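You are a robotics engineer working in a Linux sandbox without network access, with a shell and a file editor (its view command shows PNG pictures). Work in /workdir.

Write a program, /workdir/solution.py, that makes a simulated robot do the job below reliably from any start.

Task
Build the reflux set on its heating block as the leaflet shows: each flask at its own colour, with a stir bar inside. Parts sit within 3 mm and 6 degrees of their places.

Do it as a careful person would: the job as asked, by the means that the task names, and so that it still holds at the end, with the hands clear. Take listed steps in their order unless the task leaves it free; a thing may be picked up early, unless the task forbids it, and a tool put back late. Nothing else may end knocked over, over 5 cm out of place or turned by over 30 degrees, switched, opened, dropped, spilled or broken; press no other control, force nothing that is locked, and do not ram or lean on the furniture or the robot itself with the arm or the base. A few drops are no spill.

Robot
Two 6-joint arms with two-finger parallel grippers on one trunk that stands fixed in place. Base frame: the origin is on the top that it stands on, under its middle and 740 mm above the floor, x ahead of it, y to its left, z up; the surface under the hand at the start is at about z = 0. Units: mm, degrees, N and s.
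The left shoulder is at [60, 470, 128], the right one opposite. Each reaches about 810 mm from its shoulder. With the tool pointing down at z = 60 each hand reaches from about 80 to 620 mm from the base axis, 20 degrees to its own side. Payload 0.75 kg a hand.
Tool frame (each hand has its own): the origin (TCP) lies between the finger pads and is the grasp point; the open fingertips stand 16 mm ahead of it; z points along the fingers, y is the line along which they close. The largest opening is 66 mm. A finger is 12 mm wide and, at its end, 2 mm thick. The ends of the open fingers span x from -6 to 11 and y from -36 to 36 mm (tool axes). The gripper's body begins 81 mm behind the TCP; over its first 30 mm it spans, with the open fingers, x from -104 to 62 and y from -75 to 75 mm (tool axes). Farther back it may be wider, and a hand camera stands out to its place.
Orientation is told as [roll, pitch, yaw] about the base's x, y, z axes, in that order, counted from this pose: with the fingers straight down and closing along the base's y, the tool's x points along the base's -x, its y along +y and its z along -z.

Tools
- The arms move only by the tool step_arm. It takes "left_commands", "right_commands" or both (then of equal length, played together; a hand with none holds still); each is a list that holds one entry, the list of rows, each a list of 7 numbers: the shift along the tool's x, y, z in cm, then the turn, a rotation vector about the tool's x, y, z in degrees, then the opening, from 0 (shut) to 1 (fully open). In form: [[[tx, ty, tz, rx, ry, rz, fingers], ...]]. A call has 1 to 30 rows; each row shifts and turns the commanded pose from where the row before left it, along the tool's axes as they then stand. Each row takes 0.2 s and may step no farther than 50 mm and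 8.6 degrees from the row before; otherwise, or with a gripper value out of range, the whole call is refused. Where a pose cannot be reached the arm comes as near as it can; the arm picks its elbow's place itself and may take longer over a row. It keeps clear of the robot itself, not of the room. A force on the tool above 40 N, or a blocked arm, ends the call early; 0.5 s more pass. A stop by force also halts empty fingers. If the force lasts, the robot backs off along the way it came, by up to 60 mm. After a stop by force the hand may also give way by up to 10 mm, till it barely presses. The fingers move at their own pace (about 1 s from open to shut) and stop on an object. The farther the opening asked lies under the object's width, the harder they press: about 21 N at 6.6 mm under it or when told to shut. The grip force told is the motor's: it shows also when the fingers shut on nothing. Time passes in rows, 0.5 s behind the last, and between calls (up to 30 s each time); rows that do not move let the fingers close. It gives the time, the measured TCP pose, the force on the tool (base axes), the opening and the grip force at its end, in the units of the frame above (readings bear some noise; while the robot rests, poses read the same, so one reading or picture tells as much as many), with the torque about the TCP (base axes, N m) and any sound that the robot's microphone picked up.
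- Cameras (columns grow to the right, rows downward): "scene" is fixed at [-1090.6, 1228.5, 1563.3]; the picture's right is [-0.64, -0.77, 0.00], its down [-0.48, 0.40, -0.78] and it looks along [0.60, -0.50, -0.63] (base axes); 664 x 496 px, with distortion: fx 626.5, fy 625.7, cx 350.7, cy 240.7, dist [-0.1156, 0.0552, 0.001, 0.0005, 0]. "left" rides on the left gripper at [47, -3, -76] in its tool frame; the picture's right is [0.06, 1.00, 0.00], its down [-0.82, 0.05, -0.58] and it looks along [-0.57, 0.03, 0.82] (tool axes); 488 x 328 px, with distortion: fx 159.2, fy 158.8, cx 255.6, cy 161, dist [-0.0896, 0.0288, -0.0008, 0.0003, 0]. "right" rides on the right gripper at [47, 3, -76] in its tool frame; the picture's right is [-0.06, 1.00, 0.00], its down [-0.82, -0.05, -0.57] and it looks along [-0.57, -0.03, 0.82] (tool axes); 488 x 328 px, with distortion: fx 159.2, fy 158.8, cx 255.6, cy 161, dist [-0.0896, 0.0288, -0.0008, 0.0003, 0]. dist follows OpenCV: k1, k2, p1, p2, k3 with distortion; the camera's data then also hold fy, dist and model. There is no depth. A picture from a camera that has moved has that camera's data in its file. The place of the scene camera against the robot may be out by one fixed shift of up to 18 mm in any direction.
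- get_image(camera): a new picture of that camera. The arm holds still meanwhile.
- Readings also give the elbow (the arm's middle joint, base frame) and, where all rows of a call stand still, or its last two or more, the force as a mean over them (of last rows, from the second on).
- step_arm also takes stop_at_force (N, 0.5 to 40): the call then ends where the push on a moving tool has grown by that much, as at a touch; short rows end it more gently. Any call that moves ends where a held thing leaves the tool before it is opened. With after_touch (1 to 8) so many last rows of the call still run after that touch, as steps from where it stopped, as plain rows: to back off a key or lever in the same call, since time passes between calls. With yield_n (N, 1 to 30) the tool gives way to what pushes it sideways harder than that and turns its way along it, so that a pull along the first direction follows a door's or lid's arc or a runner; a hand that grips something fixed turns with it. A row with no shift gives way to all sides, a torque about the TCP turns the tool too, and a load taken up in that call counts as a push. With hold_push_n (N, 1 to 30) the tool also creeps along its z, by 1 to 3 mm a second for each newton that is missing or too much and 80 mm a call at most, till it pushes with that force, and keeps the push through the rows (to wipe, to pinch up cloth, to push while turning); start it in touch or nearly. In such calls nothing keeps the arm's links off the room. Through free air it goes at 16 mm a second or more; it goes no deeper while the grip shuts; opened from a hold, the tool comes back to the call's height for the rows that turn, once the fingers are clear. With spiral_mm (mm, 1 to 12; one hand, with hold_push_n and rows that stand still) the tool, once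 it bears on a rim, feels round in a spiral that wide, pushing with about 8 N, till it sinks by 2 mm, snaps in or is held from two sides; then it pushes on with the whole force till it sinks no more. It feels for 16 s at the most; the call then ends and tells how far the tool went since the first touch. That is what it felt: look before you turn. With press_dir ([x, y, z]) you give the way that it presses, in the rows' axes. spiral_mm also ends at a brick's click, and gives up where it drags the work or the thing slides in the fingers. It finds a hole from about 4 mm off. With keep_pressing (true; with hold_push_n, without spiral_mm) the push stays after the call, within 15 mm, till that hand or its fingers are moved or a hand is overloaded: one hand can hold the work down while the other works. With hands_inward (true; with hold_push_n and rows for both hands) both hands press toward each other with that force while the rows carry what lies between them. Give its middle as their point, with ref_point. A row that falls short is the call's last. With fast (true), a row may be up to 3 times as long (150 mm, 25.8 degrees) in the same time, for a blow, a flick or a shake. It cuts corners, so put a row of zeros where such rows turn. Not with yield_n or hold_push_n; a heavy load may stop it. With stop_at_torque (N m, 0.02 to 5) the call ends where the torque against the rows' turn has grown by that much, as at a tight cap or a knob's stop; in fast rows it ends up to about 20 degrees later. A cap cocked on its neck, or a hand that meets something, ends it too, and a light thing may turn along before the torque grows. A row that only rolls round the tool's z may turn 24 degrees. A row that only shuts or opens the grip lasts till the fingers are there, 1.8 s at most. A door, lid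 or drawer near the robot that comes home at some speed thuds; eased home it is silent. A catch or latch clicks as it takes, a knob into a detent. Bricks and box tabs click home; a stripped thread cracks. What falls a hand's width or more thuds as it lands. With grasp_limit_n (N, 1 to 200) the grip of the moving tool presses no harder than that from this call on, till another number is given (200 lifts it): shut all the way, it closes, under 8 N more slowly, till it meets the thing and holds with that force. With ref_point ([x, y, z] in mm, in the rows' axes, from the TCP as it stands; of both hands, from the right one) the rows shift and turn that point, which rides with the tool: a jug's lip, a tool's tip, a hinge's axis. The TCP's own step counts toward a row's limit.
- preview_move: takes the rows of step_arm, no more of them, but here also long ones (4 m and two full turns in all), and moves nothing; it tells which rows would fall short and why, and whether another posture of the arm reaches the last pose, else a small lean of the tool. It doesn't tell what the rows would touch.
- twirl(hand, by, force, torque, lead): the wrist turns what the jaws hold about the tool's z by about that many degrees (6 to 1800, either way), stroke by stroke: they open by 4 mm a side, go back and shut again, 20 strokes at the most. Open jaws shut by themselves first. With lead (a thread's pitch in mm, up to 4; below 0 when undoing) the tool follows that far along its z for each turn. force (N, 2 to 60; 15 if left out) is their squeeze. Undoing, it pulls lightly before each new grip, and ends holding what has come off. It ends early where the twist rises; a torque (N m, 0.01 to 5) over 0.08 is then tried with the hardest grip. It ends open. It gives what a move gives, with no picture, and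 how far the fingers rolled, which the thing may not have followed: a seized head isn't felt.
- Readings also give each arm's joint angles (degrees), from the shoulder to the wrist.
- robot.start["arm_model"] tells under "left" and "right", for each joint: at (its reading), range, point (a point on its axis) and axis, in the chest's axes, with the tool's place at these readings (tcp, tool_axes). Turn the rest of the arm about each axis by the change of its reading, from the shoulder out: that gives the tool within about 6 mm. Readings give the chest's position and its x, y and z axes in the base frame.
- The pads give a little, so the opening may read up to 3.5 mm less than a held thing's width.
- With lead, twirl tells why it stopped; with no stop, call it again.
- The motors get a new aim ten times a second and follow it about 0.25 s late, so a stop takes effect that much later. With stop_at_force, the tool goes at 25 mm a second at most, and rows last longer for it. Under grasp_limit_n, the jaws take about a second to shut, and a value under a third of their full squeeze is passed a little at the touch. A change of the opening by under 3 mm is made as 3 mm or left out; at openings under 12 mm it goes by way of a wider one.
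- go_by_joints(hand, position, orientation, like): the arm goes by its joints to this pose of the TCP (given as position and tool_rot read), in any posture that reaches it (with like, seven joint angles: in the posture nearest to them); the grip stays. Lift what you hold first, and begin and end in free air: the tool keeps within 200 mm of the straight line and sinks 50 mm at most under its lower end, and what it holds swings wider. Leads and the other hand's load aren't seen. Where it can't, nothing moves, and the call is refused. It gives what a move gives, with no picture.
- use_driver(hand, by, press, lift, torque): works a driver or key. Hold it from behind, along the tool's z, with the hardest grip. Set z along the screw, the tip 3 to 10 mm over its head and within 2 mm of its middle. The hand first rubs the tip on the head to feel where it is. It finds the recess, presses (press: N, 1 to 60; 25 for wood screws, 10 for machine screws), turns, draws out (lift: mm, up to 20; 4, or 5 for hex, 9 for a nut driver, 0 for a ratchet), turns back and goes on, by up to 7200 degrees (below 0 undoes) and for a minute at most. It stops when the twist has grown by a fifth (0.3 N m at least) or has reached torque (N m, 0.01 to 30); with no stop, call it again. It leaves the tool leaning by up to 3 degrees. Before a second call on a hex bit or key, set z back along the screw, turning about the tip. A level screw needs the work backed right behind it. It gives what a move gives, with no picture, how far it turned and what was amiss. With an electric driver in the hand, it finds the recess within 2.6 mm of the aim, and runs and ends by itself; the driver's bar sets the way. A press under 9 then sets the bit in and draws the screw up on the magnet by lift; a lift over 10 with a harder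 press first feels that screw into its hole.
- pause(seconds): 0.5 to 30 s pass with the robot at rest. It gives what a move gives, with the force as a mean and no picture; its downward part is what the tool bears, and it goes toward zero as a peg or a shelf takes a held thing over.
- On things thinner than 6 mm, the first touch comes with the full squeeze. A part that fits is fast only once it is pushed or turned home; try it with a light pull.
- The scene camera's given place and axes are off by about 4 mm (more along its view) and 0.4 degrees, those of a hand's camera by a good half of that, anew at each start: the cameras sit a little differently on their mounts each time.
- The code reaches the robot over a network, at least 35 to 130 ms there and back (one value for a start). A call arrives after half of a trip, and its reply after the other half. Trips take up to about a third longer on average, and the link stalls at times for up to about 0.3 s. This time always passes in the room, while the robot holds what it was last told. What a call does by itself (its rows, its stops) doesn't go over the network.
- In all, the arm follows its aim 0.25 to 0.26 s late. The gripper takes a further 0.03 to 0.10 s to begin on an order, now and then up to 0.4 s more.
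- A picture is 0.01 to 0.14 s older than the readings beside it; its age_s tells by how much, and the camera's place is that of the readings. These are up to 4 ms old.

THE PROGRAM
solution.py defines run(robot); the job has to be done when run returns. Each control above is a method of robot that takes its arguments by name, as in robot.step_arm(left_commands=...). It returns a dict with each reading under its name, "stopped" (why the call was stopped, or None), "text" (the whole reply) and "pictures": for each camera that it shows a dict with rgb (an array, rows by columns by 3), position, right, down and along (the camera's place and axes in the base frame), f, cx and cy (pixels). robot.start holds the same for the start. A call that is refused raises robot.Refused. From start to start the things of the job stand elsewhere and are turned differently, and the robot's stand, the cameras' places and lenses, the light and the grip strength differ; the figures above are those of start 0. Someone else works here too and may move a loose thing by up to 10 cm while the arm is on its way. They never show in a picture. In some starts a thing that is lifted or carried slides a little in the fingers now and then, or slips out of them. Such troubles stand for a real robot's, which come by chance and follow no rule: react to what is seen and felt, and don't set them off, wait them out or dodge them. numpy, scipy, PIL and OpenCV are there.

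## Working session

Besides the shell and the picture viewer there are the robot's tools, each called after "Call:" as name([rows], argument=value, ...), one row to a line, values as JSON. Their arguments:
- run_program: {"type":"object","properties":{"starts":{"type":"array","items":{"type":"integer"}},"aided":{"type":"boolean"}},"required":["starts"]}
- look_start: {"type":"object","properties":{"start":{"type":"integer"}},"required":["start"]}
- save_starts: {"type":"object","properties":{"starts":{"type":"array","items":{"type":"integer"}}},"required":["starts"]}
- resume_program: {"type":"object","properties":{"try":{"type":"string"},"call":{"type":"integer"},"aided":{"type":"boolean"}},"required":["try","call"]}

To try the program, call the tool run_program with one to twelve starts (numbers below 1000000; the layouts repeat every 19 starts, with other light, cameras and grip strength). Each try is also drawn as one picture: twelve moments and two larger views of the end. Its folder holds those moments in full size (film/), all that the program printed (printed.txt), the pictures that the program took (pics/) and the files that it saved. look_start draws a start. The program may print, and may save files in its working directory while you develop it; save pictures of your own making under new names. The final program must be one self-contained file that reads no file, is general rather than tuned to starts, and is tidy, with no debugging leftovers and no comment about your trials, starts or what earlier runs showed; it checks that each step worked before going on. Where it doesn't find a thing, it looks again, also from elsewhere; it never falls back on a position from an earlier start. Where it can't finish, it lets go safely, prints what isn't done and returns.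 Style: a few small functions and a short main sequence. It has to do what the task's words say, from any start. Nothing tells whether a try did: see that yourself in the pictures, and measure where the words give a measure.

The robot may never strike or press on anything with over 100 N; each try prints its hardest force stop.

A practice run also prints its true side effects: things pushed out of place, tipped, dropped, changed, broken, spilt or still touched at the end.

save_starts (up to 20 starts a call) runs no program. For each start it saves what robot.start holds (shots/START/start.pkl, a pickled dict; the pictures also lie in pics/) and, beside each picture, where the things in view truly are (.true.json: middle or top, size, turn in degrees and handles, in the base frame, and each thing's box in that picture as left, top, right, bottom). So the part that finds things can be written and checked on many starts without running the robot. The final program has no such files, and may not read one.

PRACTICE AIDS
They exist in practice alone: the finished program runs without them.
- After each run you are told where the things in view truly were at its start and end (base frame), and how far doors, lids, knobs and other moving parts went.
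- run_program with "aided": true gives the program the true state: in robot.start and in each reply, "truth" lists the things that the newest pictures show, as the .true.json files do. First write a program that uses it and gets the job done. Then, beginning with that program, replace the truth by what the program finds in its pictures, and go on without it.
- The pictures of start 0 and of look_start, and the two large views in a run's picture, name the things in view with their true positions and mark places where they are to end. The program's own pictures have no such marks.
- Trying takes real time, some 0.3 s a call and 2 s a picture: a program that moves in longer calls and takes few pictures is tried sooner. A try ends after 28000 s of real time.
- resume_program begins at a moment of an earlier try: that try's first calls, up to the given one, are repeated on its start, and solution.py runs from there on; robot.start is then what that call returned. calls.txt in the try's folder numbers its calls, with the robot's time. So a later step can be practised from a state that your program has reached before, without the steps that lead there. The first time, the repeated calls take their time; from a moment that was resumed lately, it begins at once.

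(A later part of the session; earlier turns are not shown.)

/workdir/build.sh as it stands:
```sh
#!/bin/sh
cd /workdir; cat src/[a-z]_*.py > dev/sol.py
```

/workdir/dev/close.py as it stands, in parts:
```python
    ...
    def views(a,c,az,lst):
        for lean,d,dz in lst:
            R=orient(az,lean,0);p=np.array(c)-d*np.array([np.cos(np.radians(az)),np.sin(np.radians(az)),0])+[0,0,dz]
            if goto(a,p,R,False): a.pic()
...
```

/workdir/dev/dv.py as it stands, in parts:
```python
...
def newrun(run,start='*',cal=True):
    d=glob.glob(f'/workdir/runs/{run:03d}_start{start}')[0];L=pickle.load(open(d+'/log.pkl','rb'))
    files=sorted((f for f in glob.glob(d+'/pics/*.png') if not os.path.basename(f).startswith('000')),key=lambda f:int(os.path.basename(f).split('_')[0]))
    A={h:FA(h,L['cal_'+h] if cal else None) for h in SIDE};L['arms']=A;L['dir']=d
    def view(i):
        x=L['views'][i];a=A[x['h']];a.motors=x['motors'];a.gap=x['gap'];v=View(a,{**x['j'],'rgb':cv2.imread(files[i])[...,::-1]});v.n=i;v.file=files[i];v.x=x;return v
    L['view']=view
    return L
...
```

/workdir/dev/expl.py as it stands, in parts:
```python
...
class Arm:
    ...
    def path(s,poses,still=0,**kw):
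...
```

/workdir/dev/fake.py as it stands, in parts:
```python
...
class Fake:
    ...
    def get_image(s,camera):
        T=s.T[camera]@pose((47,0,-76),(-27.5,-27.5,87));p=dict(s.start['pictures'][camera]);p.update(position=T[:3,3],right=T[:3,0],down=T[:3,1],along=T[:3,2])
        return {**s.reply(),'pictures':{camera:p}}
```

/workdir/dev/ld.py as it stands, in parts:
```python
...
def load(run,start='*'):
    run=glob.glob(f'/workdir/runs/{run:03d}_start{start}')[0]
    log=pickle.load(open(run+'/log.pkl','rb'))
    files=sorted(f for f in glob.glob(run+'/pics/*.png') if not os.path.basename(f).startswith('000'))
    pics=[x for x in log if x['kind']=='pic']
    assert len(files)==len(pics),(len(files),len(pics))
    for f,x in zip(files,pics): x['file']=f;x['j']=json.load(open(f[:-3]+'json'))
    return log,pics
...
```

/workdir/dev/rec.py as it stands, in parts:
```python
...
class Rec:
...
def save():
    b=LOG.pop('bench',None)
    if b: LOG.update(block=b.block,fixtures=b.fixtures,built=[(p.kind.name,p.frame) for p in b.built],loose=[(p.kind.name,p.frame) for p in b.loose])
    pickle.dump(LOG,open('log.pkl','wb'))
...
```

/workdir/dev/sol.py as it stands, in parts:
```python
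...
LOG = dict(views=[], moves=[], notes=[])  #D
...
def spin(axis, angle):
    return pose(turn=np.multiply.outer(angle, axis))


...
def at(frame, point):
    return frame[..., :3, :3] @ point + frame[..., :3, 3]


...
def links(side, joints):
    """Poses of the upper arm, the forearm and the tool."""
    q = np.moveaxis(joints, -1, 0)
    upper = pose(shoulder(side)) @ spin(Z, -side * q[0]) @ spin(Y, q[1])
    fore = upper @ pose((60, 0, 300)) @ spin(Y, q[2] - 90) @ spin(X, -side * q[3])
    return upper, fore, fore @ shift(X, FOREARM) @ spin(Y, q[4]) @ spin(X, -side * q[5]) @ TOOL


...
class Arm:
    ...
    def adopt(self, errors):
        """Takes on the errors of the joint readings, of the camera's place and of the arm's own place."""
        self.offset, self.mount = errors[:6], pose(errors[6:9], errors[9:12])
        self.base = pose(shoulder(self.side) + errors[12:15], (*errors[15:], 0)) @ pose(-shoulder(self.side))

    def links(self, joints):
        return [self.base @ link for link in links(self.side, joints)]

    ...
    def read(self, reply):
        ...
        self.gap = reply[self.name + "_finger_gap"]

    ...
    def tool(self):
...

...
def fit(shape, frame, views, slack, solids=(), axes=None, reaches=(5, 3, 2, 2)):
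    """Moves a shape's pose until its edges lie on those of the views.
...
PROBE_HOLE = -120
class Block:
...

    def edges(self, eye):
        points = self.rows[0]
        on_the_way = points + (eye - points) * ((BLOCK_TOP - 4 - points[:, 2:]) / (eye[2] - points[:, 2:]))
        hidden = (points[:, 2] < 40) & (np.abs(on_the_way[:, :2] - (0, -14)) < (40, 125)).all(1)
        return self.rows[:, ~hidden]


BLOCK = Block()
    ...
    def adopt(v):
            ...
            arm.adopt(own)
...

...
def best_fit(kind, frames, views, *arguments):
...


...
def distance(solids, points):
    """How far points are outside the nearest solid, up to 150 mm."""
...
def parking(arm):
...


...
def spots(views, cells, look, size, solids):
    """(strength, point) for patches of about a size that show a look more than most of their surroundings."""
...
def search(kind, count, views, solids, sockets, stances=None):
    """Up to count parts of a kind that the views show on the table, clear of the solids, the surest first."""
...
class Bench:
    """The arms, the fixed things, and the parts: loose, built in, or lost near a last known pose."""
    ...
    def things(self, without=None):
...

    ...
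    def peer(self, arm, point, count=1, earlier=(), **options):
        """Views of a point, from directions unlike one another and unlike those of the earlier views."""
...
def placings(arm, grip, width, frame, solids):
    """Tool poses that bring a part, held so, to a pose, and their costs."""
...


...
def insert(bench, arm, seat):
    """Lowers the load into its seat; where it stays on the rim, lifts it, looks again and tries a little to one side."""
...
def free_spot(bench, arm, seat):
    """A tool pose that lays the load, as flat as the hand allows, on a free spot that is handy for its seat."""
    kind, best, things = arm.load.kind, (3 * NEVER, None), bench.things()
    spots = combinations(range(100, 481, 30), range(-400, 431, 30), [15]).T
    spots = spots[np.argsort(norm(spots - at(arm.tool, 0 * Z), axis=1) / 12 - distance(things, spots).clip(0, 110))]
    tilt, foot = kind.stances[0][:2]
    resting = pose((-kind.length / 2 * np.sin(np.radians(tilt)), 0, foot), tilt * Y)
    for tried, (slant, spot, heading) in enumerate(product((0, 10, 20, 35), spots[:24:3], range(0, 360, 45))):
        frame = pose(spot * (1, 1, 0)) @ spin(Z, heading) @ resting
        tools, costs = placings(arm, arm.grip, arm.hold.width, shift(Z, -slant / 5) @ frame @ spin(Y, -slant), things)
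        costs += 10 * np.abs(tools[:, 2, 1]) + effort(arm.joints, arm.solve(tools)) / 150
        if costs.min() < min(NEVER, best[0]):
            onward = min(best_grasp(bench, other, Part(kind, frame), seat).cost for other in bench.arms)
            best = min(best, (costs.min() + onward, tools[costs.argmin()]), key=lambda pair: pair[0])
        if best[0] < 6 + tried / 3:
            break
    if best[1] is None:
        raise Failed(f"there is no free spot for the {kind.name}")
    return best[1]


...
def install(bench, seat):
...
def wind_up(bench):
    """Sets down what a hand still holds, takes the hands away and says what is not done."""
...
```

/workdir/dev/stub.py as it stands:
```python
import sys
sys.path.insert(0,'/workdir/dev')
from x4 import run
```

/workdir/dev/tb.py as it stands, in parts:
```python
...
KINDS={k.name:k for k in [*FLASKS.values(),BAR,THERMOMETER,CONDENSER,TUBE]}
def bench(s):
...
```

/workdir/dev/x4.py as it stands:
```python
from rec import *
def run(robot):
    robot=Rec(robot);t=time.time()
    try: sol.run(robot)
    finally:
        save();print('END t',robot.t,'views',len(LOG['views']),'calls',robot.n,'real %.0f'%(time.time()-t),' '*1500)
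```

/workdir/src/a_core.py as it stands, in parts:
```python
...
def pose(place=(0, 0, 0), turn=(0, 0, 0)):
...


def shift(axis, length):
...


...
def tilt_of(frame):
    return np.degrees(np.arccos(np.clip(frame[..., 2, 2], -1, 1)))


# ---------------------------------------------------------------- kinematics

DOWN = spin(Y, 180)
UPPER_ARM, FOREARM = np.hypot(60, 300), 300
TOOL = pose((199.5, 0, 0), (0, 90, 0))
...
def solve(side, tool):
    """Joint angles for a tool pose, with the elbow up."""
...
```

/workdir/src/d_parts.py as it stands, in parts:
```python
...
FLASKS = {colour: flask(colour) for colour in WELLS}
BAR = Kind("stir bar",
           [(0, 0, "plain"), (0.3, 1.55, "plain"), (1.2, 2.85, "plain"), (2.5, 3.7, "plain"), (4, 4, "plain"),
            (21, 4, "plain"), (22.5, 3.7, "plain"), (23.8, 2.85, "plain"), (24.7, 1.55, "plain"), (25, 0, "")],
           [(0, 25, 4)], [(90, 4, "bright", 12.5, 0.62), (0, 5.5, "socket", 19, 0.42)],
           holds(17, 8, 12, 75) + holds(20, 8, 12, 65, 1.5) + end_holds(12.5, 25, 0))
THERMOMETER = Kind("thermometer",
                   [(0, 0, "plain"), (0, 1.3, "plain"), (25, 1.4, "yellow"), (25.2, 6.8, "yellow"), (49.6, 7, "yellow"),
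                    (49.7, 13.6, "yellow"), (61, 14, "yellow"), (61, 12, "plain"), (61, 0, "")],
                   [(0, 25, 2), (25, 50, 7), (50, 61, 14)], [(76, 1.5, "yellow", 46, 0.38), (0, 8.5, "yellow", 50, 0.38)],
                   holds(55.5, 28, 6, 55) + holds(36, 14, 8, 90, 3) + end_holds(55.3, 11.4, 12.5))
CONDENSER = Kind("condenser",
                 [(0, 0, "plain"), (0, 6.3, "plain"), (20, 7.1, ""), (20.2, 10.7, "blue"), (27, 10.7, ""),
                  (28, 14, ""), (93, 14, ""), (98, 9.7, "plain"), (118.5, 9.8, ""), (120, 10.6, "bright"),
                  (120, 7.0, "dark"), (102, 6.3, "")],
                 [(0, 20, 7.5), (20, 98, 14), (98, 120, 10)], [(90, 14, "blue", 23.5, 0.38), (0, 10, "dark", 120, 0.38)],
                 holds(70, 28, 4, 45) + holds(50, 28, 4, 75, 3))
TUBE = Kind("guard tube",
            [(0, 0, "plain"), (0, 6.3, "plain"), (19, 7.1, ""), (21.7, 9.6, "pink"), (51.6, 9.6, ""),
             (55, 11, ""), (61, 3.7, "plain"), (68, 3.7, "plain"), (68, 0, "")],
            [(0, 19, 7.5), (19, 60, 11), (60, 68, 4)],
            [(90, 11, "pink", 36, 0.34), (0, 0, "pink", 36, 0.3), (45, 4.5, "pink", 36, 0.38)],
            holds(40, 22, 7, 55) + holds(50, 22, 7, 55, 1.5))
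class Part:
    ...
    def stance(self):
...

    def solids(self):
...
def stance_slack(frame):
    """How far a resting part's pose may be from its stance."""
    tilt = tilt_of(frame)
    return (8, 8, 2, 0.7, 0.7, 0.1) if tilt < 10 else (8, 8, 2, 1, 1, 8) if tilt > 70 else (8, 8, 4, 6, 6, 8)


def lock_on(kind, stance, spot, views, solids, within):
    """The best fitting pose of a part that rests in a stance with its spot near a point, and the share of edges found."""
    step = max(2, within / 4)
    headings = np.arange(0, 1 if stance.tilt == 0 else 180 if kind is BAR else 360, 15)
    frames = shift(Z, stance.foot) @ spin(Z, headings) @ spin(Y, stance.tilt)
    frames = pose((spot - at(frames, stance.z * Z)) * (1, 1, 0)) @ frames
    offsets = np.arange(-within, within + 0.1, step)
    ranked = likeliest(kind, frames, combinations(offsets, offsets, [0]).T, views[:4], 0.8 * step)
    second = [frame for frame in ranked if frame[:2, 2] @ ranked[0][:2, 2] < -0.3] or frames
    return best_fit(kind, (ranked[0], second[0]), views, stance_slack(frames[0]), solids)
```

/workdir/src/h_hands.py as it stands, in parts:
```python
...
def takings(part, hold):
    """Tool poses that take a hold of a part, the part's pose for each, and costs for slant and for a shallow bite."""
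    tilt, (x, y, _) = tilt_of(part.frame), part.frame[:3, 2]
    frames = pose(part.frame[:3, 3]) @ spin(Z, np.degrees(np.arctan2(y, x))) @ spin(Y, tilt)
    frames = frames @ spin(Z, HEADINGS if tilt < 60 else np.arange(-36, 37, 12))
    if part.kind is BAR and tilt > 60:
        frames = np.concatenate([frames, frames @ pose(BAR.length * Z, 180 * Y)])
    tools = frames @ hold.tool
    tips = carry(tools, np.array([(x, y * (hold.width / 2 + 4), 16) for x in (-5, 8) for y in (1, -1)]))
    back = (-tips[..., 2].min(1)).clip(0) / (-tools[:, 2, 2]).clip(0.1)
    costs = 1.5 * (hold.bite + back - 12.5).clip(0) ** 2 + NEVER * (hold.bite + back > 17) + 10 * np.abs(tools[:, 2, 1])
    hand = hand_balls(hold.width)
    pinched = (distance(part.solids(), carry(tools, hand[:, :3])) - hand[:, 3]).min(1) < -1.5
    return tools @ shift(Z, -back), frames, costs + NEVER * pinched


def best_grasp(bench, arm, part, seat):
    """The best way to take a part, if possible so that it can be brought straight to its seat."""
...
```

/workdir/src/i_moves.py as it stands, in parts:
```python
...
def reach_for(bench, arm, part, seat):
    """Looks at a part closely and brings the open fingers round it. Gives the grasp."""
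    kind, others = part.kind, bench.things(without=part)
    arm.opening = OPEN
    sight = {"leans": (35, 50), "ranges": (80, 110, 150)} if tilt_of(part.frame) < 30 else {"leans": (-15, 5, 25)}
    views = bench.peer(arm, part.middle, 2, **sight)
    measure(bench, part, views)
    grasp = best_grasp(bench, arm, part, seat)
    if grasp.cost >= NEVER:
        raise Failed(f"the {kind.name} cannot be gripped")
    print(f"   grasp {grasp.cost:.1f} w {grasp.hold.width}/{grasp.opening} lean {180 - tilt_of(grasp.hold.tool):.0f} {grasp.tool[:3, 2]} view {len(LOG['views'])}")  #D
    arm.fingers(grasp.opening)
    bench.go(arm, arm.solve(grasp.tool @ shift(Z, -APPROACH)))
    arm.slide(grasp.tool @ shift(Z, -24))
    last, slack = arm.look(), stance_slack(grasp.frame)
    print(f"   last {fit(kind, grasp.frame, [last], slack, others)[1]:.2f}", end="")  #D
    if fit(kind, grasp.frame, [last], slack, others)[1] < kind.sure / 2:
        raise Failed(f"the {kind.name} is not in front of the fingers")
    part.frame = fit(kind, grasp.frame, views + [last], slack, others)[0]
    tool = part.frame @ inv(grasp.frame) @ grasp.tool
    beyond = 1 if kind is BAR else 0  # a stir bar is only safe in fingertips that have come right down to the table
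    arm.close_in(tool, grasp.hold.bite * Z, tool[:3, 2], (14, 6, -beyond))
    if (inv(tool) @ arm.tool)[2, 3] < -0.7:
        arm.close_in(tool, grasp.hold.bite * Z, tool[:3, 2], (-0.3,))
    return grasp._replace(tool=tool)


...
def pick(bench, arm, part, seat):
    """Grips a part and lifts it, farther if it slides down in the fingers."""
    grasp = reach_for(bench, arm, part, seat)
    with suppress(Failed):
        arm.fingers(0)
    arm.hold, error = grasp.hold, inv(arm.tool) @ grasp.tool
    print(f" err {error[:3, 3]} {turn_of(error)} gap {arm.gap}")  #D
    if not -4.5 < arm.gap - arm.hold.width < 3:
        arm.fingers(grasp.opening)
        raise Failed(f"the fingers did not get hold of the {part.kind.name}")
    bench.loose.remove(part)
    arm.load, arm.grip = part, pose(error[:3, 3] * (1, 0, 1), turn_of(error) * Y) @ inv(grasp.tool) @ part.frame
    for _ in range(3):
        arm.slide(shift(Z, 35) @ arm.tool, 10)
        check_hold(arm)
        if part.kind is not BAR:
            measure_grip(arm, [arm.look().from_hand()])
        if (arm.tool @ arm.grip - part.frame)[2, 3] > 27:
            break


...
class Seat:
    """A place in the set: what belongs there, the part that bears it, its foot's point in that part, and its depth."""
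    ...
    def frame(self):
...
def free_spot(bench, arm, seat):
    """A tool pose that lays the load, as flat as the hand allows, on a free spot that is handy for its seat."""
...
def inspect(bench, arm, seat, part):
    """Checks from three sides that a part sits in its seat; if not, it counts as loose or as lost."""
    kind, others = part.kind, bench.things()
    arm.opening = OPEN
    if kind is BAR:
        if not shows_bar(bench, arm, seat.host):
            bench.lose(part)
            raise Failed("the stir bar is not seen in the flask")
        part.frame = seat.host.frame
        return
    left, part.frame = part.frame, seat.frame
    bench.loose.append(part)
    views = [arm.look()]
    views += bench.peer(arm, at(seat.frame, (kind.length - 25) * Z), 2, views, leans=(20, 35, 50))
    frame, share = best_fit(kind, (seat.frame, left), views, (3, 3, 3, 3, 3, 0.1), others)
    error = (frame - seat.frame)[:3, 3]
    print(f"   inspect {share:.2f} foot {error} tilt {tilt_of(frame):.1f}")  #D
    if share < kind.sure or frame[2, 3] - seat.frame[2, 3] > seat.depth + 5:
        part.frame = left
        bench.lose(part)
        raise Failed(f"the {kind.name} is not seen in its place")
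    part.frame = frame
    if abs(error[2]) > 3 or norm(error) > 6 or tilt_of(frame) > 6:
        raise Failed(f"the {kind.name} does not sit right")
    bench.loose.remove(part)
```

View /tmp/a.png

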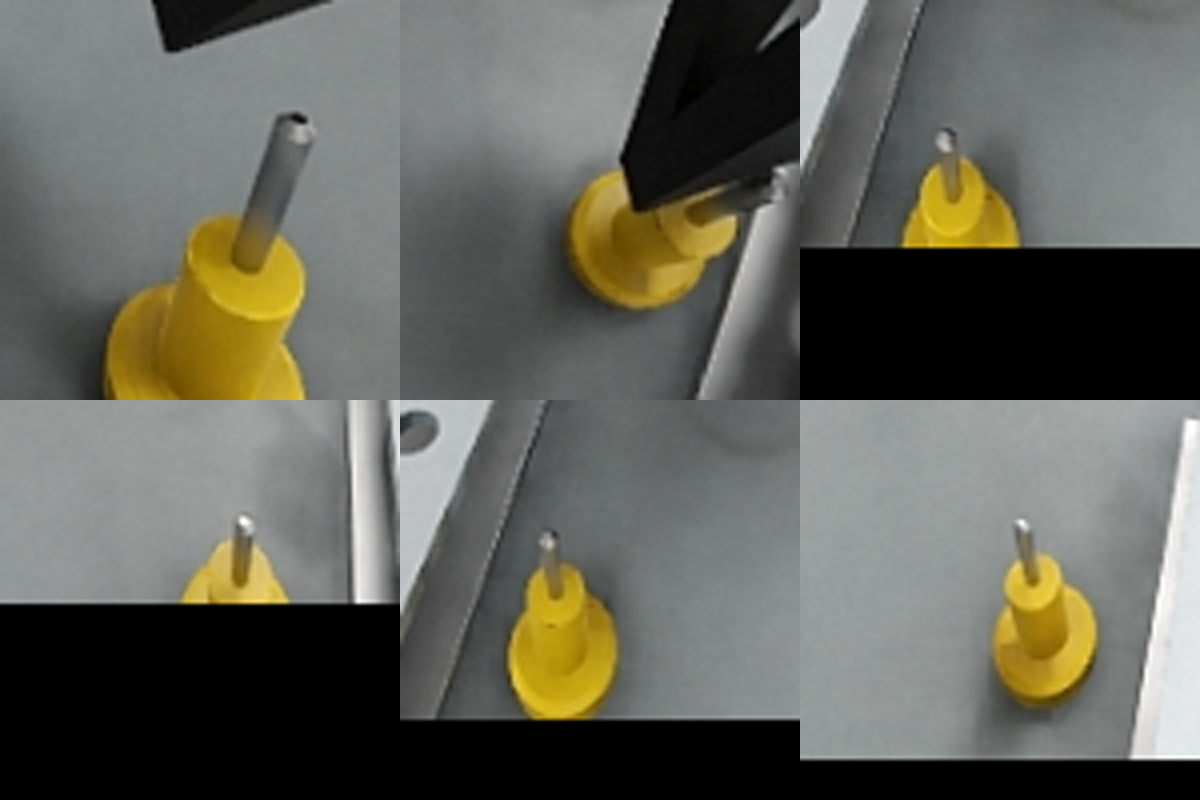

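```bash
cd /workdir/dev && cat moved.py; for r in 17 18 19 21; do echo run $r; python3 moved.py $r; done 2>&1 | cut -c1-200 | head -70; cat fake.py; cat rec.py
```

```text
"all changes of loose parts while not held"
from dv import *
import sys
for run in map(int,sys.argv[1:]):
  for d in sorted(glob.glob('/workdir/runs/%03d_start*'%run)):
    L=pickle.load(open(d+'/log.pkl','rb'));seen=[]
    for i,x in enumerate(L['views']):
        for t in x['truth'] or []:
            k=kind_of(t['name']);c=np.array(t['centre'],float)
            if k is None or c[2]>75 or (x['load'] and x['load']==k.name) or (45<c[2] and k is not CONDENSER): continue
            same=[s for s in seen if s[0]==t['name']]
            if not any(norm(s[1]-c)<6 for s in same):
                if len(same)>=COUNTS[k]:
                    s=min(same,key=lambda s:norm(s[1]-c));print(run,d[-3:],t['name'],'view',i,s[1],s[2],s[3],'->',c,t['tilt'],t['yaw'],'%.0f mm'%norm(s[1]-c))
                seen.append((t['name'],c,t['tilt'],t['yaw']))
run 17
17 219 blue-banded flask view 77 [538. 321.  34.] 0 -145.0 -> [599. 356.  34.] 0 -153.0 70 mm
17 220 blue-banded flask view 75 [266. 486.  34.] 0 -55.0 -> [327. 486.  34.] 0 -71.0 61 mm
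17 225 short stir bar view 144 [275. 246.   4.] 90 -51.0 -> [226. 218.   4.] 90 166.0 56 mm
17 226 blue-banded flask view 79 [302. 425.  34.] 0 88.0 -> [388. 391.  34.] 0 89.0 92 mm
run 18
18 230 short stir bar view 132 [155. 121.   4.] 90 110.0 -> [414. -73.   4.] 90 87.0 324 mm
18 230 dial thermometer view 132 [381. -88.   9.] 77 1.0 -> [368. -87.   9.] 77 40.0 13 mm
18 230 short stir bar view 188 [414. -73.   4.] 90 87.0 -> [ 455. -317.    4.] 90 89.0 247 mm
18 244 green-banded flask view 87 [439. 179.  34.] 0 -67.0 -> [419. 119.  34.] 0 -62.0 63 mm
18 244 short stir bar view 149 [121. 267.   4.] 90 -170.0 -> [178. 148.   4.] 92 -176.0 132 mm
18 245 red-banded flask view 66 [348. 269.  34.] 0 63.0 -> [287. 272.  34.] 0 75.0 61 mm
run 19
19 248 red-banded flask view 64 [291. 271.  34.] 0 -98.0 -> [313. 219.  34.] 0 -95.0 56 mm
19 252 green-banded flask view 89 [336. 270.  34.] 1 151.0 -> [338. 332.  34.] 0 149.0 62 mm
19 253 red-banded flask view 65 [325. 372.  34.] 0 -98.0 -> [411. 355.  34.] 0 -93.0 88 mm
19 253 short stir bar view 163 [216. 366.   4.] 90 -21.0 -> [197. 368.   4.] 90 161.0 19 mm
19 256 green-banded flask view 91 [360. 234.  34.] 0 23.0 -> [357. 160.  34.] 0 23.0 74 mm
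19 257 blue-banded flask view 76 [538. 321.  34.] 0 -145.0 -> [477. 261.  34.] 0 -149.0 86 mm
19 263 short stir bar view 109 [121. 267.   4.] 90 -170.0 -> [122. 199.   4.] 90 91.0 68 mm
run 21
21 281 dial thermometer view 135 [ 141. -268.    9.] 77 -18.0 -> [ 167. -227.   31.] 180 -38.0 53 mm
"kinematic stand-in for planning tests"
from sol import *
import sol,pickle
class Fake:
    class Refused(Exception): pass
    def __init__(s): s.start=pickle.load(open('/workdir/shots/3/start.pkl','rb'));s.T={};s.t=0;s.g={'left':66,'right':66}
    def reply(s):
        r={'text':'','stopped':None,'t':s.t}
        for h,T in s.T.items(): r[h+'_position']=T[:3,3];r[h+'_tool_rot']=Rotation.from_matrix((T@DOWN)[:3,:3]).as_euler('xyz',degrees=True);r[h+'_finger_gap']=s.g[h]
        return r
    def go_by_joints(s,hand,position,orientation): s.T[hand]=pose(position)@DOWN;return s.reply()
    def step_arm(s,**k):
        for h in s.T:
            for r in k.get(h+'_commands',[[]])[0]:
                assert norm(r[:3])<5 and norm(r[3:6])<8.6,r
                s.T[h]=s.T[h]@pose(np.array(r[:3])*10,r[3:6]);s.t+=.2;s.g[h]=r[6]*66
        s.t+=.5;return s.reply()
    def get_image(s,camera):
        T=s.T[camera]@pose((47,0,-76),(-27.5,-27.5,87));p=dict(s.start['pictures'][camera]);p.update(position=T[:3,3],right=T[:3,0],down=T[:3,1],along=T[:3,2])
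        return {**s.reply(),'pictures':{camera:p}}
"dev recorder: logs views/moves for offline study"
import pickle,time,numpy as np,sol
np.set_printoptions(precision=2,suppress=True,linewidth=190)
LOG=sol.LOG
class Rec:
    def __init__(s,robot): s.r=robot;s.start=robot.start;s.Refused=robot.Refused;s.t=0;s.n=0;s.truth=robot.start.get('truth')
    def __getattr__(s,k):
        f=getattr(s.r,k)
        def g(**kw):
            r=f(**kw);s.n+=1;s.t=r.get('t',s.t);s.last=r
            if r.get('truth'): s.truth=r['truth']
            if k!='get_image' and (r['stopped'] or 'short' in r['text'].split('truth')[0]): print('!!',s.t,r['stopped'],[l for l in r['text'].split('\n') if 'short' in l and 'truth' not in l and 'stir' not in l][:2])
            return r
        return g
_look=sol.Arm.look
def look(a):
    v=_look(a);v.n=len(LOG['views']);p=a.robot.last['pictures'][a.name]
    LOG['views'].append(dict(h=a.name,motors=a.motors,gap=a.gap,t=a.robot.t,call=a.robot.n,truth=a.robot.last.get('truth'),j={k:x for k,x in p.items() if k!='rgb'},load=a.load and a.load.kind.name,grip=a.grip))
    return v
sol.Arm.look=look
_send=sol.Arm.send
def send(a,aims,*k):
    try: _send(a,aims,*k)
    finally: LOG['moves'].append((a.name,a.robot.t,len(aims),a.aim,a.motors,a.sag.copy(),a.robot.last.get(a.name+'_wrist_force'),a.gap))
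sol.Arm.send=send
_adopt=sol.Arm.adopt
def adopt(a,e): _adopt(a,e);LOG['cal_'+a.name]=e.copy()
sol.Arm.adopt=adopt
def note(*a): LOG['notes'].append(a)
def save():
    b=LOG.pop('bench',None)
    if b: LOG.update(block=b.block,fixtures=b.fixtures,built=[(p.kind.name,p.frame) for p in b.built],loose=[(p.kind.name,p.frame) for p in b.loose])
    pickle.dump(LOG,open('log.pkl','wb'))
sol.trace=lambda *a: LOG['notes'].append((len(LOG['views']),*a))
```

```bash
cd /workdir && python3 - <<'E'
import re
def sub(f,a,b):
    s=open(f).read();assert s.count(a)==1,(f,a,s.count(a));open(f,'w').write(s.replace(a,b))
sub('src/a_core.py','''    return np.degrees(np.arccos(np.clip(frame[..., 2, 2], -1, 1)))
''','''    return np.degrees(np.arccos(np.clip(frame[..., 2, 2], -1, 1)))


def slant_of(frame):
    """The angle between a pose's z axis and the vertical, whichever end is up."""
    return 90 - np.abs(90 - tilt_of(frame))
''')
sub('src/d_parts.py','''                   [(0, 25, 2), (25, 50, 7), (50, 61, 14)], [(76, 1.5, "yellow", 46, 0.38), (0, 8.5, "yellow", 50, 0.38)],
''','''                   [(0, 25, 2), (25, 50, 7), (50, 61, 14)],
                   [(76, 1.5, "yellow", 46, 0.38), (0, 8.5, "yellow", 50, 0.38), (180, 61, "yellow", 48, 0.38)],
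''')
sub('src/d_parts.py','''    tilt = tilt_of(frame)
    return (8, 8, 2, 0.7, 0.7, 0.1) if tilt < 10 else (8, 8, 2, 1, 1, 8) if tilt > 70 else (8, 8, 4, 6, 6, 8)''','''    slant = slant_of(frame)
    return (8, 8, 2, 0.7, 0.7, 0.1) if slant < 10 else (8, 8, 2, 1, 1, 8) if slant > 70 else (8, 8, 4, 6, 6, 8)''')
sub('src/d_parts.py','1 if stance.tilt == 0 else 180','1 if stance.tilt % 180 == 0 else 180')
sub('src/h_hands.py','HEADINGS if tilt < 60 else','HEADINGS if slant_of(part.frame) < 60 else')
sub('src/i_moves.py','if tilt_of(part.frame) < 30 else','if slant_of(part.frame) < 30 else')
E
./build.sh; cd dev; cat > t_down.py <<'E'
from dv import *
L=newrun(21,281)
V=[L['view'](i) for i in range(137,200)]
fx=L['fixtures'];KINDS={k.name:k for k in [*FLASKS.values(),BAR,THERMOMETER,CONDENSER,TUBE]}
th=fx+[s for n,f in L['loose']+L['built'] for s in Part(KINDS[n],f).solids()]
t=time.time()
for lo in (137,210,290,400):
    V=[L['view'](i) for i in range(lo,lo+46)]
    r=search(THERMOMETER,1,V,th,[]);print([(p.middle,tilt_of(p.frame),p.share) for p in r],time.time()-t)
p=r[0]
W=[L['view'](i) for i in (135,136)]
for w in ([W[0]],[W[1]],W): print(fit(THERMOMETER,p.frame,w,stance_slack(p.frame))[1])
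from tb import *
b=Bench(Fake());b.block,b.fixtures=L['block'],fx;b.loose=[Part(KINDS[n],f) for n,f in L['loose']];b.built=[Part(KINDS[n],f) for n,f in L['built']]
for a in b.arms: a.bias*=0;a.motors=a.aim=parking(a);b.arms[0].robot.T[a.name]=a.tool
seat=Seat(THERMOMETER,Part(BLOCK,b.block),(0,-120,37),25)
for F in [p.frame]+[pose((x,y,61),180*Y) for x,y in((400,-200),(200,300),(450,100),(120,-100),(350,420))]:
  part=Part(THERMOMETER,F);b.loose.append(part);print(part.middle,'room %.0f'%distance(b.things(without=part),part.middle))
  for arm in b.arms:
    g=best_grasp(b,arm,part,seat)
    if g.hold is None: print('  ',arm.name,'none');continue
    h=g.hold;o='   %s %.1f w%d L%d f%d dir %s'%(arm.name,g.cost,h.width,180-tilt_of(h.tool),h.tool[1,1]<0,g.tool[:3,2])
    b.loose.remove(part);arm.motors=arm.solve(shift(Z,35)@g.tool);arm.load,arm.hold,arm.grip=part,h,inv(g.tool)@g.frame;t=time.time()
    try: T=free_spot(b,arm,seat);F2=T@arm.grip;o+=' -> %s tilt %.0f dir %s onward %.0f %.0fs'%(F2[:2,3].round(),tilt_of(F2),T[:3,2],min(best_grasp(b,a,Part(THERMOMETER,F2),seat).cost for a in b.arms),time.time()-t)
    except Failed: o+=' NONE'
    print(o);arm.load=None;arm.motors=parking(arm);b.loose.append(part)
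  b.loose.remove(part)
E
time python3 t_down.py
```

```text
[(array([ 171.98, -223.45,   29.93]), np.float64(179.78953911882974), np.float64(0.7120689655172414))] 3.7427546977996826
[(array([ 172.01, -223.31,   30.43]), np.float64(179.97764966022962), np.float64(0.6141868512110726))] 7.33854866027832
[(array([ 172.23, -223.44,   29.89]), np.float64(179.67275825891736), np.float64(0.6327272727272727))] 10.983752965927124
[(array([ 172.  , -223.74,   29.61]), np.float64(179.7709103272947), np.float64(0.659963436928702))] 14.536667823791504
0.35353535353535354
0.13725490196078433
0.2781456953642384
[ 172.   -223.74   29.61] room 35
   left 25.6 w14 L130 f0 dir [ 0.39 -0.66 -0.64] -> [ 121. -199.] tilt 76 dir [-0.48 -0.66 -0.58] onward 2 1s
   right 25.2 w14 L140 f0 dir [ 0.5  -0.41 -0.76] NONE
[ 400.  -200.    30.5] room 29
   left none
   right 25.1 w14 L130 f0 dir [-0.66  0.38 -0.64] -> [ 430. -400.] tilt 76 dir [ 0.81  0.   -0.59] onward 1 0s
[200.  300.   30.5] room 16
   left 32.0 w14 L130 f0 dir [-0.66 -0.38 -0.64] -> [ 70. 230.] tilt 76 dir [ 0.81 -0.   -0.59] onward 1 0s
   right none
[450.  100.   30.5] room 17
   left 31.7 w14 L140 f1 dir [ 0.64  0.   -0.77] NONE
   right 33.1 w14 L130 f1 dir [ 0.75  0.13 -0.64] NONE
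[ 120.  -100.    30.5] room 79
   left 25.3 w14 L140 f0 dir [-0.22 -0.6  -0.77] NONE
   right 25.2 w14 L130 f0 dir [ 0.66  0.38 -0.64] -> [  70. -130.] tilt 76 dir [ 0.81  0.13 -0.58] onward 1 0s
[350.  420.   30.5] room 127
   left 24.9 w14 L130 f0 dir [ 0.   -0.77 -0.64] -> [319. 389.] tilt 76 dir [ 0.57  0.57 -0.59] onward 1 0s
   right none
real	0m24.642s
user	0m26.470s
sys	0m0.196s
```

```bash
cd /workdir && python3 - <<'E'
def sub(f,a,b):
    s=open(f).read();assert s.count(a)==1,(f,a,s.count(a));open(f,'w').write(s.replace(a,b))
sub('src/d_parts.py','''    def edges(self, eye):
        """The outline and the rings that are seen from the eye."""''','''    def touching(self, tilt):
        """The pose in which it touches the table at a tilt, with its middle over the origin."""
        frame = spin(Y, tilt) @ pose(-self.middle)
        return shift(Z, -min(at(frame, (r, 0, z))[2] for z, r in self.corners)) @ frame

    def edges(self, eye):
        """The outline and the rings that are seen from the eye."""''')
sub('src/i_moves.py','''    tilt, foot = kind.stances[0][:2]
    resting = pose((-kind.length / 2 * np.sin(np.radians(tilt)), 0, foot), tilt * Y)
    for tried, (slant, spot, heading) in enumerate(product((0, 10, 20, 35), spots[:24:3], range(0, 360, 45))):
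        frame = pose(spot * (1, 1, 0)) @ spin(Z, heading) @ resting
        tools, costs = placings(arm, arm.grip, arm.hold.width, shift(Z, -slant / 5) @ frame @ spin(Y, -slant), things)
''','''    touches = [kind.touching(kind.stances[0].tilt + slant) for slant in (0, -10, 12, -20, 24, -35)]
    for tried, (touch, spot, heading) in enumerate(product(touches, spots[:24:3], range(0, 360, 45))):
        place = pose(spot * (1, 1, 0), heading * Z)
        tools, costs = placings(arm, arm.grip, arm.hold.width, place @ touch, things)
''')
sub('src/i_moves.py','best_grasp(bench, other, Part(kind, frame), seat).cost for other','best_grasp(bench, other, Part(kind, place @ touches[0]), seat).cost for other')
E
grep -n "def touching" -A4 src/d_parts.py; ./build.sh; cd dev; python3 - <<'E'
from sol import *
np.set_printoptions(precision=2,suppress=True)
for k in [FLASKS['red'],BAR,THERMOMETER,CONDENSER,TUBE]:
    print(k.name,[(s.tilt,s.foot,k.touching(s.tilt)[2,3].round(1)) for s in k.stances],[k.touching(k.stances[0].tilt+s)[2,3].round(1) for s in (0, -10, 12, -20, 24, -35)])
E
time python3 t_down.py | tail -19
```

```text
36:    def touching(self, tilt):
37-        """The pose in which it touches the table at a tilt, with its middle over the origin."""
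38-        frame = spin(Y, tilt) @ pose(-self.middle)
39-        return shift(Z, -min(at(frame, (r, 0, z))[2] for z, r in self.corners)) @ frame
40-
red flask [(0, 0, np.float64(0.0)), (100.6, 21.9, np.float64(22.9))] [np.float64(0.0), np.float64(0.0), np.float64(3.5), np.float64(0.0), np.float64(6.9), np.float64(0.0)]
stir bar [(90, 4, np.float64(4.0)), (0, 5.5, np.float64(0.0))] [np.float64(4.0), np.float64(3.2), np.float64(8.3), np.float64(2.6), np.float64(12.5), np.float64(1.6)]
thermometer [(76, 1.5, np.float64(1.3)), (0, 8.5, np.float64(0.0)), (180, 61, np.float64(61.0))] [np.float64(1.3), np.float64(1.2), np.float64(11.9), np.float64(1.1), np.float64(24.4), np.float64(0.9)]
condenser [(90, 14, np.float64(14.0)), (0, 10, np.float64(0.0))] [np.float64(14.0), np.float64(8.9), np.float64(35.3), np.float64(5.9), np.float64(58.5), np.float64(5.2)]
guard tube [(90, 11, np.float64(11.0)), (0, 0, np.float64(0.0)), (45, 4.5, np.float64(4.5))] [np.float64(11.0), np.float64(6.2), np.float64(22.2), np.float64(5.9), np.float64(32.4), np.float64(5.2)]
0.2781456953642384
[ 172.   -223.74   29.61] room 35
   left 25.6 w14 L130 f0 dir [ 0.39 -0.66 -0.64] -> [ 121. -199.] tilt 76 dir [-0.48 -0.66 -0.58] onward 2 1s
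   right 25.2 w14 L140 f0 dir [ 0.5  -0.41 -0.76] -> [  70. -220.] tilt 88 dir [ 0.79 -0.   -0.62] onward 1 1s
[ 400.  -200.    30.5] room 29
   left none
   right 25.1 w14 L130 f0 dir [-0.66  0.38 -0.64] -> [ 430. -400.] tilt 76 dir [ 0.81  0.   -0.59] onward 1 0s
[200.  300.   30.5] room 16
   left 32.0 w14 L130 f0 dir [-0.66 -0.38 -0.64] -> [ 70. 230.] tilt 76 dir [ 0.81 -0.   -0.59] onward 1 0s
   right none
[450.  100.   30.5] room 17
   left 31.7 w14 L140 f1 dir [ 0.64  0.   -0.77] -> [319. 389.] tilt 100 dir [ 0.45  0.45 -0.77] onward 1 1s
   right 33.1 w14 L130 f1 dir [ 0.75  0.13 -0.64] -> [100. 140.] tilt 88 dir [-0.13  0.67 -0.73] onward 6 1s
[ 120.  -100.    30.5] room 79
   left 25.3 w14 L140 f0 dir [-0.22 -0.6  -0.77] -> [ 122. -108.] tilt 88 dir [-0.4  -0.71 -0.58] onward 1 1s
   right 25.2 w14 L130 f0 dir [ 0.66  0.38 -0.64] -> [  79. -151.] tilt 76 dir [ 0.57  0.57 -0.59] onward 1 0s
[350.  420.   30.5] room 127
   left 24.9 w14 L130 f0 dir [ 0.   -0.77 -0.64] -> [319. 389.] tilt 76 dir [ 0.57  0.57 -0.59] onward 1 0s
   right none
real	0m25.873s
user	0m27.659s
sys	0m0.216s
```

```bash
cd /workdir && python3 - <<'E'
def sub(f,a,b):
    s=open(f).read();assert s.count(a)==1,(f,a,s.count(a));open(f,'w').write(s.replace(a,b))
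sub('src/i_moves.py','kind.touching(kind.stances[0].tilt + slant)','kind.touching(abs(kind.stances[0].tilt + slant))')
sub('src/j_main.py','''    views += bench.peer(arm, at(seat.frame, (kind.length - 25) * Z), 2, views, leans=(20, 35, 50))
    frame, share = best_fit(kind, (seat.frame, left), views, (3, 3, 3, 3, 3, 0.1), others)
''','''    for _ in range(3):
        views += bench.peer(arm, at(seat.frame, (kind.length - 25) * Z), 2, views, leans=(20, 35, 50))
        frame, share = best_fit(kind, (seat.frame, left), views[-3:], (3, 3, 3, 3, 3, 0.1), others)
        if share >= kind.sure:
            break
''')
sub('src/j_main.py','"""Checks from three sides that a part sits in its seat; if not, it counts as loose or as lost."""','"""Checks from several sides that a part sits in its seat; if not, it counts as loose or as lost."""')
E
./build.sh; cd dev; cat misses.py; python3 misses.py 18 19 21 2>&1 | cut -c1-220 | tail -70
```

```text
"insertions with rim misses"
import sys,glob,re
for run in map(int,sys.argv[1:]):
  for d in sorted(glob.glob('/workdir/runs/%03d_start*'%run)):
    for blk in re.split(r'\n(?=\d+ [a-z])',open(d+'/printed.txt').read()):
        n=len(re.findall(r'\n   left ',blk))
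        if n>2: print(d[-3:],n,blk.split('\n')[0])
231 4 672 thermometer right [ 197.18 -105.47    8.06] view 134 call 411
240 5 784 condenser right [ 399.59 -112.46   69.13] view 144 call 461
246 3 754 condenser right [ 379.92 -298.6    68.32] view 142 call 441
249 3 609 stir bar left [111.35 284.96   5.06] view 121 call 358
249 6 788 condenser right [ 434.08 -152.38   69.44] view 150 call 471
257 4 862 thermometer right [ 103.25 -119.33    9.53] view 181 call 522
258 3 632 stir bar left [ 78.05 276.36   4.3 ] view 121 call 368
278 4 723 thermometer right [ 218.21 -291.14   39.76] view 129 call 408
278 4 840 condenser right [ 398.48 -111.93   69.1 ] view 151 call 492
282 6 652 thermometer right [  45.94 -268.71    8.6 ] view 127 call 384
288 4 703 thermometer right [ 194.91 -106.13    7.88] view 130 call 401Traceback (most recent call last):
  File "<stdin>", line 4, in <module>
  File "<stdin>", line 2, in sub
AssertionError: ('src/j_main.py', '    views += bench.peer(arm, at(seat.frame, (kind.length - 25) * Z), 2, views, leans=(20, 35, 50))\n    frame, share = best_fit(kind, (seat.frame, left), views, (3, 3, 3, 3, 3, 0.1), others)\n', 0)
```

```bash
cd /workdir && python3 - <<'E'
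def sub(f,a,b):
    s=open(f).read();assert s.count(a)==1,(f,a,s.count(a));open(f,'w').write(s.replace(a,b))
sub('src/i_moves.py','''    views += bench.peer(arm, at(seat.frame, (kind.length - 25) * Z), 2, views, leans=(20, 35, 50))
    frame, share = best_fit(kind, (seat.frame, left), views, (3, 3, 3, 3, 3, 0.1), others)
''','''    for _ in range(3):
        views += bench.peer(arm, at(seat.frame, (kind.length - 25) * Z), 2, views, leans=(20, 35, 50))
        frame, share = best_fit(kind, (seat.frame, left), views[-3:], (3, 3, 3, 3, 3, 0.1), others)
        if share >= kind.sure:
            break
''')
sub('src/i_moves.py','"""Checks from three sides that a part sits in its seat; if not, it counts as loose or as lost."""','"""Checks from several sides that a part sits in its seat; if not, it counts as loose or as lost."""')
E
./build.sh; grep -n "abs(kind.stances" src/i_moves.py
for s in 282 288; do awk '/^[0-9]+ thermometer/,/inspect/' runs/021_start$s/printed.txt | cut -c1-170; done; awk '/^788 condenser/,/inspect/' runs/019_start249/printed.txt | cut -c1-170
```

```text
203:    touches = [kind.touching(abs(kind.stances[0].tilt + slant)) for slant in (0, -10, 12, -20, 24, -35)]
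652 thermometer right [  45.94 -268.71    8.6 ] view 127 call 384
   measure 0.78 moved [-0.4  -0.03 -0.83]
   grasp 1.5 w 28/54 lean 55 [-0.37  0.01 -0.93] view 129
   last 0.61 err [ 0.32  0.64 -1.17] [-0.08  0.36  0.  ] gap 26.0
   grip1 0.63 [ 1.16  0.38 -0.07] 1.1
   place 0.5 [ 0.72  0.42 -0.55] [ 74.  13. 105. -71.  38.  95.] view 131
   host 0.80 moved [ 0.21  0.01 -0.26] side 0.85 off [0.98 0.26 0.24] from [-137.68  172.26  -41.03]
   grip2 0.59 [ 0.2  -1.13 -1.25] 1.0 slid 0.57 [ 0.18 -1.12 -1.23] 0.9
   left [ 1.04  1.99 24.22  0.  ]
   host 0.80 moved [ 0.22  0.05 -0.29] side 0.88 off [0.73 0.72 0.95] from [-140.7   173.86  -40.18]
   grip2 0.61 [-0.43  0.58 -0.91] 0.3
   left [ 0.58  2.48 25.64  0.  ]
   host 0.81 moved [ 0.19  0.06 -0.33] side 0.86 off [1.02 0.54 0.61] from [-141.84  173.8   -38.89]
   grip2 0.65 [ 1.11 -0.35 -1.09] 1.6
   left [ 1.52  1.15 23.94  0.  ]
   host 0.82 moved [ 0.18  0.03 -0.35] side 0.88 off [1.25 0.61 0.85] from [-141.78  172.32  -35.42]
   grip2 0.62 [ 1.34 -0.2  -2.23] 2.5
   left [ 2.73  1.93 23.09  0.  ]
   host 0.82 moved [ 0.19  0.02 -0.37] side 0.86 off [1.05 0.8  0.6 ] from [-145.99  173.66  -27.09]
   grip2 0.61 [ 0.17  0.21 -0.7 ] 0.8
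   left [ 0.53  0.56 24.31  0.  ]
   host 0.81 moved [ 0.22  0.01 -0.41] side 0.84 off [1.08 0.71 1.  ] from [-146.1   173.    -26.03]
   grip2 0.66 [ 0.37  0.09 -0.27] 0.3
   left [0.59 1.3  1.01 0.  ]
   inspect 0.67 foot [0.99 0.03 0.26] tilt 0.6
703 thermometer right [ 194.91 -106.13    7.88] view 130 call 401
   measure 0.59 moved [-0.99 -0.89  0.3 ]
   grasp 0.7 w 28/54 lean 55 [ 0.37  0.06 -0.93] view 132
   last 0.61 err [-0.14 -0.24 -0.9 ] [-0.03 -0.33  0.09] gap 26.5
   grip1 0.60 [ 0.62 -0.28  1.65] -1.0
   place 0.4 [-0.    0.81 -0.59] [ 50.  11. 106.  65.  35. -87.] view 134
   host 0.90 moved [-0.21 -0.6  -0.2 ] side 0.72 off [0.04 0.17 0.21] from [-108.89  136.2    20.18]
   grip2 0.53 [-0.07  0.74 -2.01] 2.5 slid 0.55 [ 0.33  0.86 -2.39] 4.0
   left [-0.09  1.64 23.48  0.  ]
   host 0.90 moved [-0.21 -0.64 -0.18] side 0.68 off [0.38 0.26 0.1 ] from [-107.5   136.07   22.57]
   grip2 0.60 [ 0.4  -0.82 -1.48] 2.3 slid 0.60 [ 0.44 -0.81 -1.55] 2.5
   left [-0.03  2.04 23.18  0.  ]
   host 0.90 moved [-0.23 -0.65 -0.21] side 0.66 off [0.29 0.82 0.23] from [-106.54  137.23   28.31]
   grip2 0.65 [ 0.92 -0.01 -1.74] 1.5
   left [-0.08  0.57 23.15  0.  ]
   host 0.90 moved [-0.23 -0.63 -0.22] side 0.74 off [0.16 0.32 0.24] from [-106.44  138.2    30.73]
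   grip2 0.62 [ 0.77  0.11 -1.47] 2.4
   left [0.01 3.06 0.96 0.  ]
   inspect 0.57 foot [0.02 0.24 0.42] tilt 1.2
788 condenser right [ 434.08 -152.38   69.44] view 150 call 471
   measure 0.72 moved [ 0.14 -0.39  0.05]
   grasp 0.9 w 28/54 lean 55 [-0.34  0.75 -0.57] view 152
   last 1.00 err [-0.64 -0.18 -0.9 ] [-0.28  0.19 -0.12] gap 26.7
   grip1 0.67 [-1.53 -0.03  1.41] -1.4
   place 0.4 [ 0.    0.81 -0.59] [ 63.  44.  40.  28.  49. -36.] view 154
   host 0.25 moved [-0.26  1.17  0.14] side 0.81 off [ 0.99 -1.25 -0.11] from [-99.93 193.18 -11.48]
   grip2 0.67 [ 0.87 -0.31 -2.17] 2.1
   left [-1.98 -2.07 22.75  0.  ]
   host 0.25 moved [-0.26  1.17  0.14] side 0.80 off [-0.03 -0.09 -0.35] from [-100.62  193.01   -7.02]
   grip2 0.68 [ 0.92  0.28 -0.87] 0.4
   left [-0.16 -1.03 15.58  0.  ]
   host 0.25 moved [-0.26  1.17  0.14] side 0.81 off [ 0.61 -0.48 -0.24] from [-99.95 194.4   -8.25]
   grip2 0.70 [ 0.   -0.05 -0.05] 0.5
   left [ 1.55  1.55 10.08  0.  ]
   host 0.25 moved [-0.26  1.17  0.14] side 0.79 off [ 1.65  0.68 -0.1 ] from [-104.35  192.78  -10.14]
   grip2 0.65 [ 1.54  0.16 -3.08] 1.9
   left [-1.86  0.28 26.47  0.  ]
   host 0.25 moved [-0.26  1.17  0.14] side 0.80 off [ 1.31  0.8  -0.16] from [-70.67 199.76 -51.06]
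   grip2 0.69 [-0.77 -0.03  0.22] -0.3
   left [0.05 2.3  7.88 0.  ]
   host 0.25 moved [-0.26  1.17  0.14] side 0.74 off [ 0.45  0.6  -0.4 ] from [-102.29  193.18   -5.81]
   grip2 0.73 [ 0.79 -0.21 -1.89] 1.5
   left [-0.88  0.97  3.24  0.  ]
   inspect 0.81 foot [-0.03  2.56 -0.02] tilt 0.3
```

```bash
cd /workdir && sed -n 405,425p runs/021_start281/calls.txt | cut -c1-150; cat > dev/x5.py <<'E'
"resume run 21/281 with the thermometer on its dial"
from rec import *
from sol import *
def run(robot):
    robot=Rec(robot);t=time.time()
    L=pickle.load(open('/workdir/runs/021_start281/log.pkl','rb'));KINDS={k.name:k for k in [*FLASKS.values(),BAR,THERMOMETER,CONDENSER,TUBE]}
    a,b=robot.get_image(camera='left'),robot.get_image(camera='right')
    robot.start={**b,'pictures':{**a['pictures'],**b['pictures']}}
    bench=Bench(robot);LOG['bench']=bench
    for arm in bench.arms: arm.adopt(L['cal_'+arm.name])
    bench.block,bench.fixtures=L['block'],L['fixtures'];bench.surveys=2
    bench.loose=[Part(KINDS[n],f) for n,f in L['loose']];bench.built=[Part(KINDS[n],f) for n,f in L['built']]
    try:
        install(bench, Seat(THERMOMETER, Part(BLOCK,bench.block), (0, PROBE_HOLE, 37), 25))
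        wind_up(bench)
    finally:
        save();print('END t',robot.t,'views',len(LOG['views']),'calls',robot.n,'real %.0f'%(time.time()-t),' '*1500)
E
sed 's/x4/x5/' dev/stub.py > solution.py; cat solution.py; python3 - <<'E'
import pickle
L=pickle.load(open('/workdir/runs/021_start281/log.pkl','rb'))
import sys;sys.path.insert(0,'/workdir/dev')
from sol import *
for i in range(135,150):
    x=L['views'][i];print(i,x['h'],x['call'],links(1 if x['h']=='left' else -1,x['motors'])[2][:3,3].round(),tilt_of(links(1 if x['h']=='left' else -1,x['motors'])[2]).round())
E
```

```text
405 675.0 s step_arm
406 675.1 s get_image
407 676.7 s step_arm
408 676.8 s get_image
409 681.3 s step_arm
410 687.9 s step_arm
411 688.7 s step_arm
412 688.8 s get_image
413 690.6 s step_arm
414 694.4 s step_arm
415 694.5 s get_image
416 699.3 s step_arm
417 703.2 s step_arm
418 703.2 s get_image
419 707.2 s step_arm
420 707.3 s get_image
421 710.9 s step_arm
422 711.0 s get_image
423 715.0 s step_arm
424 715.1 s get_image
425 717.9 s step_arm
import sys
sys.path.insert(0,'/workdir/dev')
from x5 import run
135 right 412 [ 149. -276.   61.] 153.0
136 right 415 [ 134. -246.   52.] 162.0
137 left 418 [276. 166. 175.] 147.0
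138 left 420 [274.  86. 193.] 175.0
139 left 422 [426. 128. 191.] 161.0
140 left 424 [377.  74. 183.] 170.0
141 left 426 [401. 181. 164.] 153.0
142 left 428 [426. 258. 193.] 175.0
143 left 430 [426. 355. 165.] 153.0
144 left 432 [412. 435. 194.] 175.0
145 left 434 [289. 424. 185.] 166.0
146 left 436 [227. 380. 164.] 153.0
147 left 438 [229. 253. 180.] 170.0
148 left 440 [284. 228. 185.] 165.0
149 left 442 [118. 306. 185.] 167.0
```

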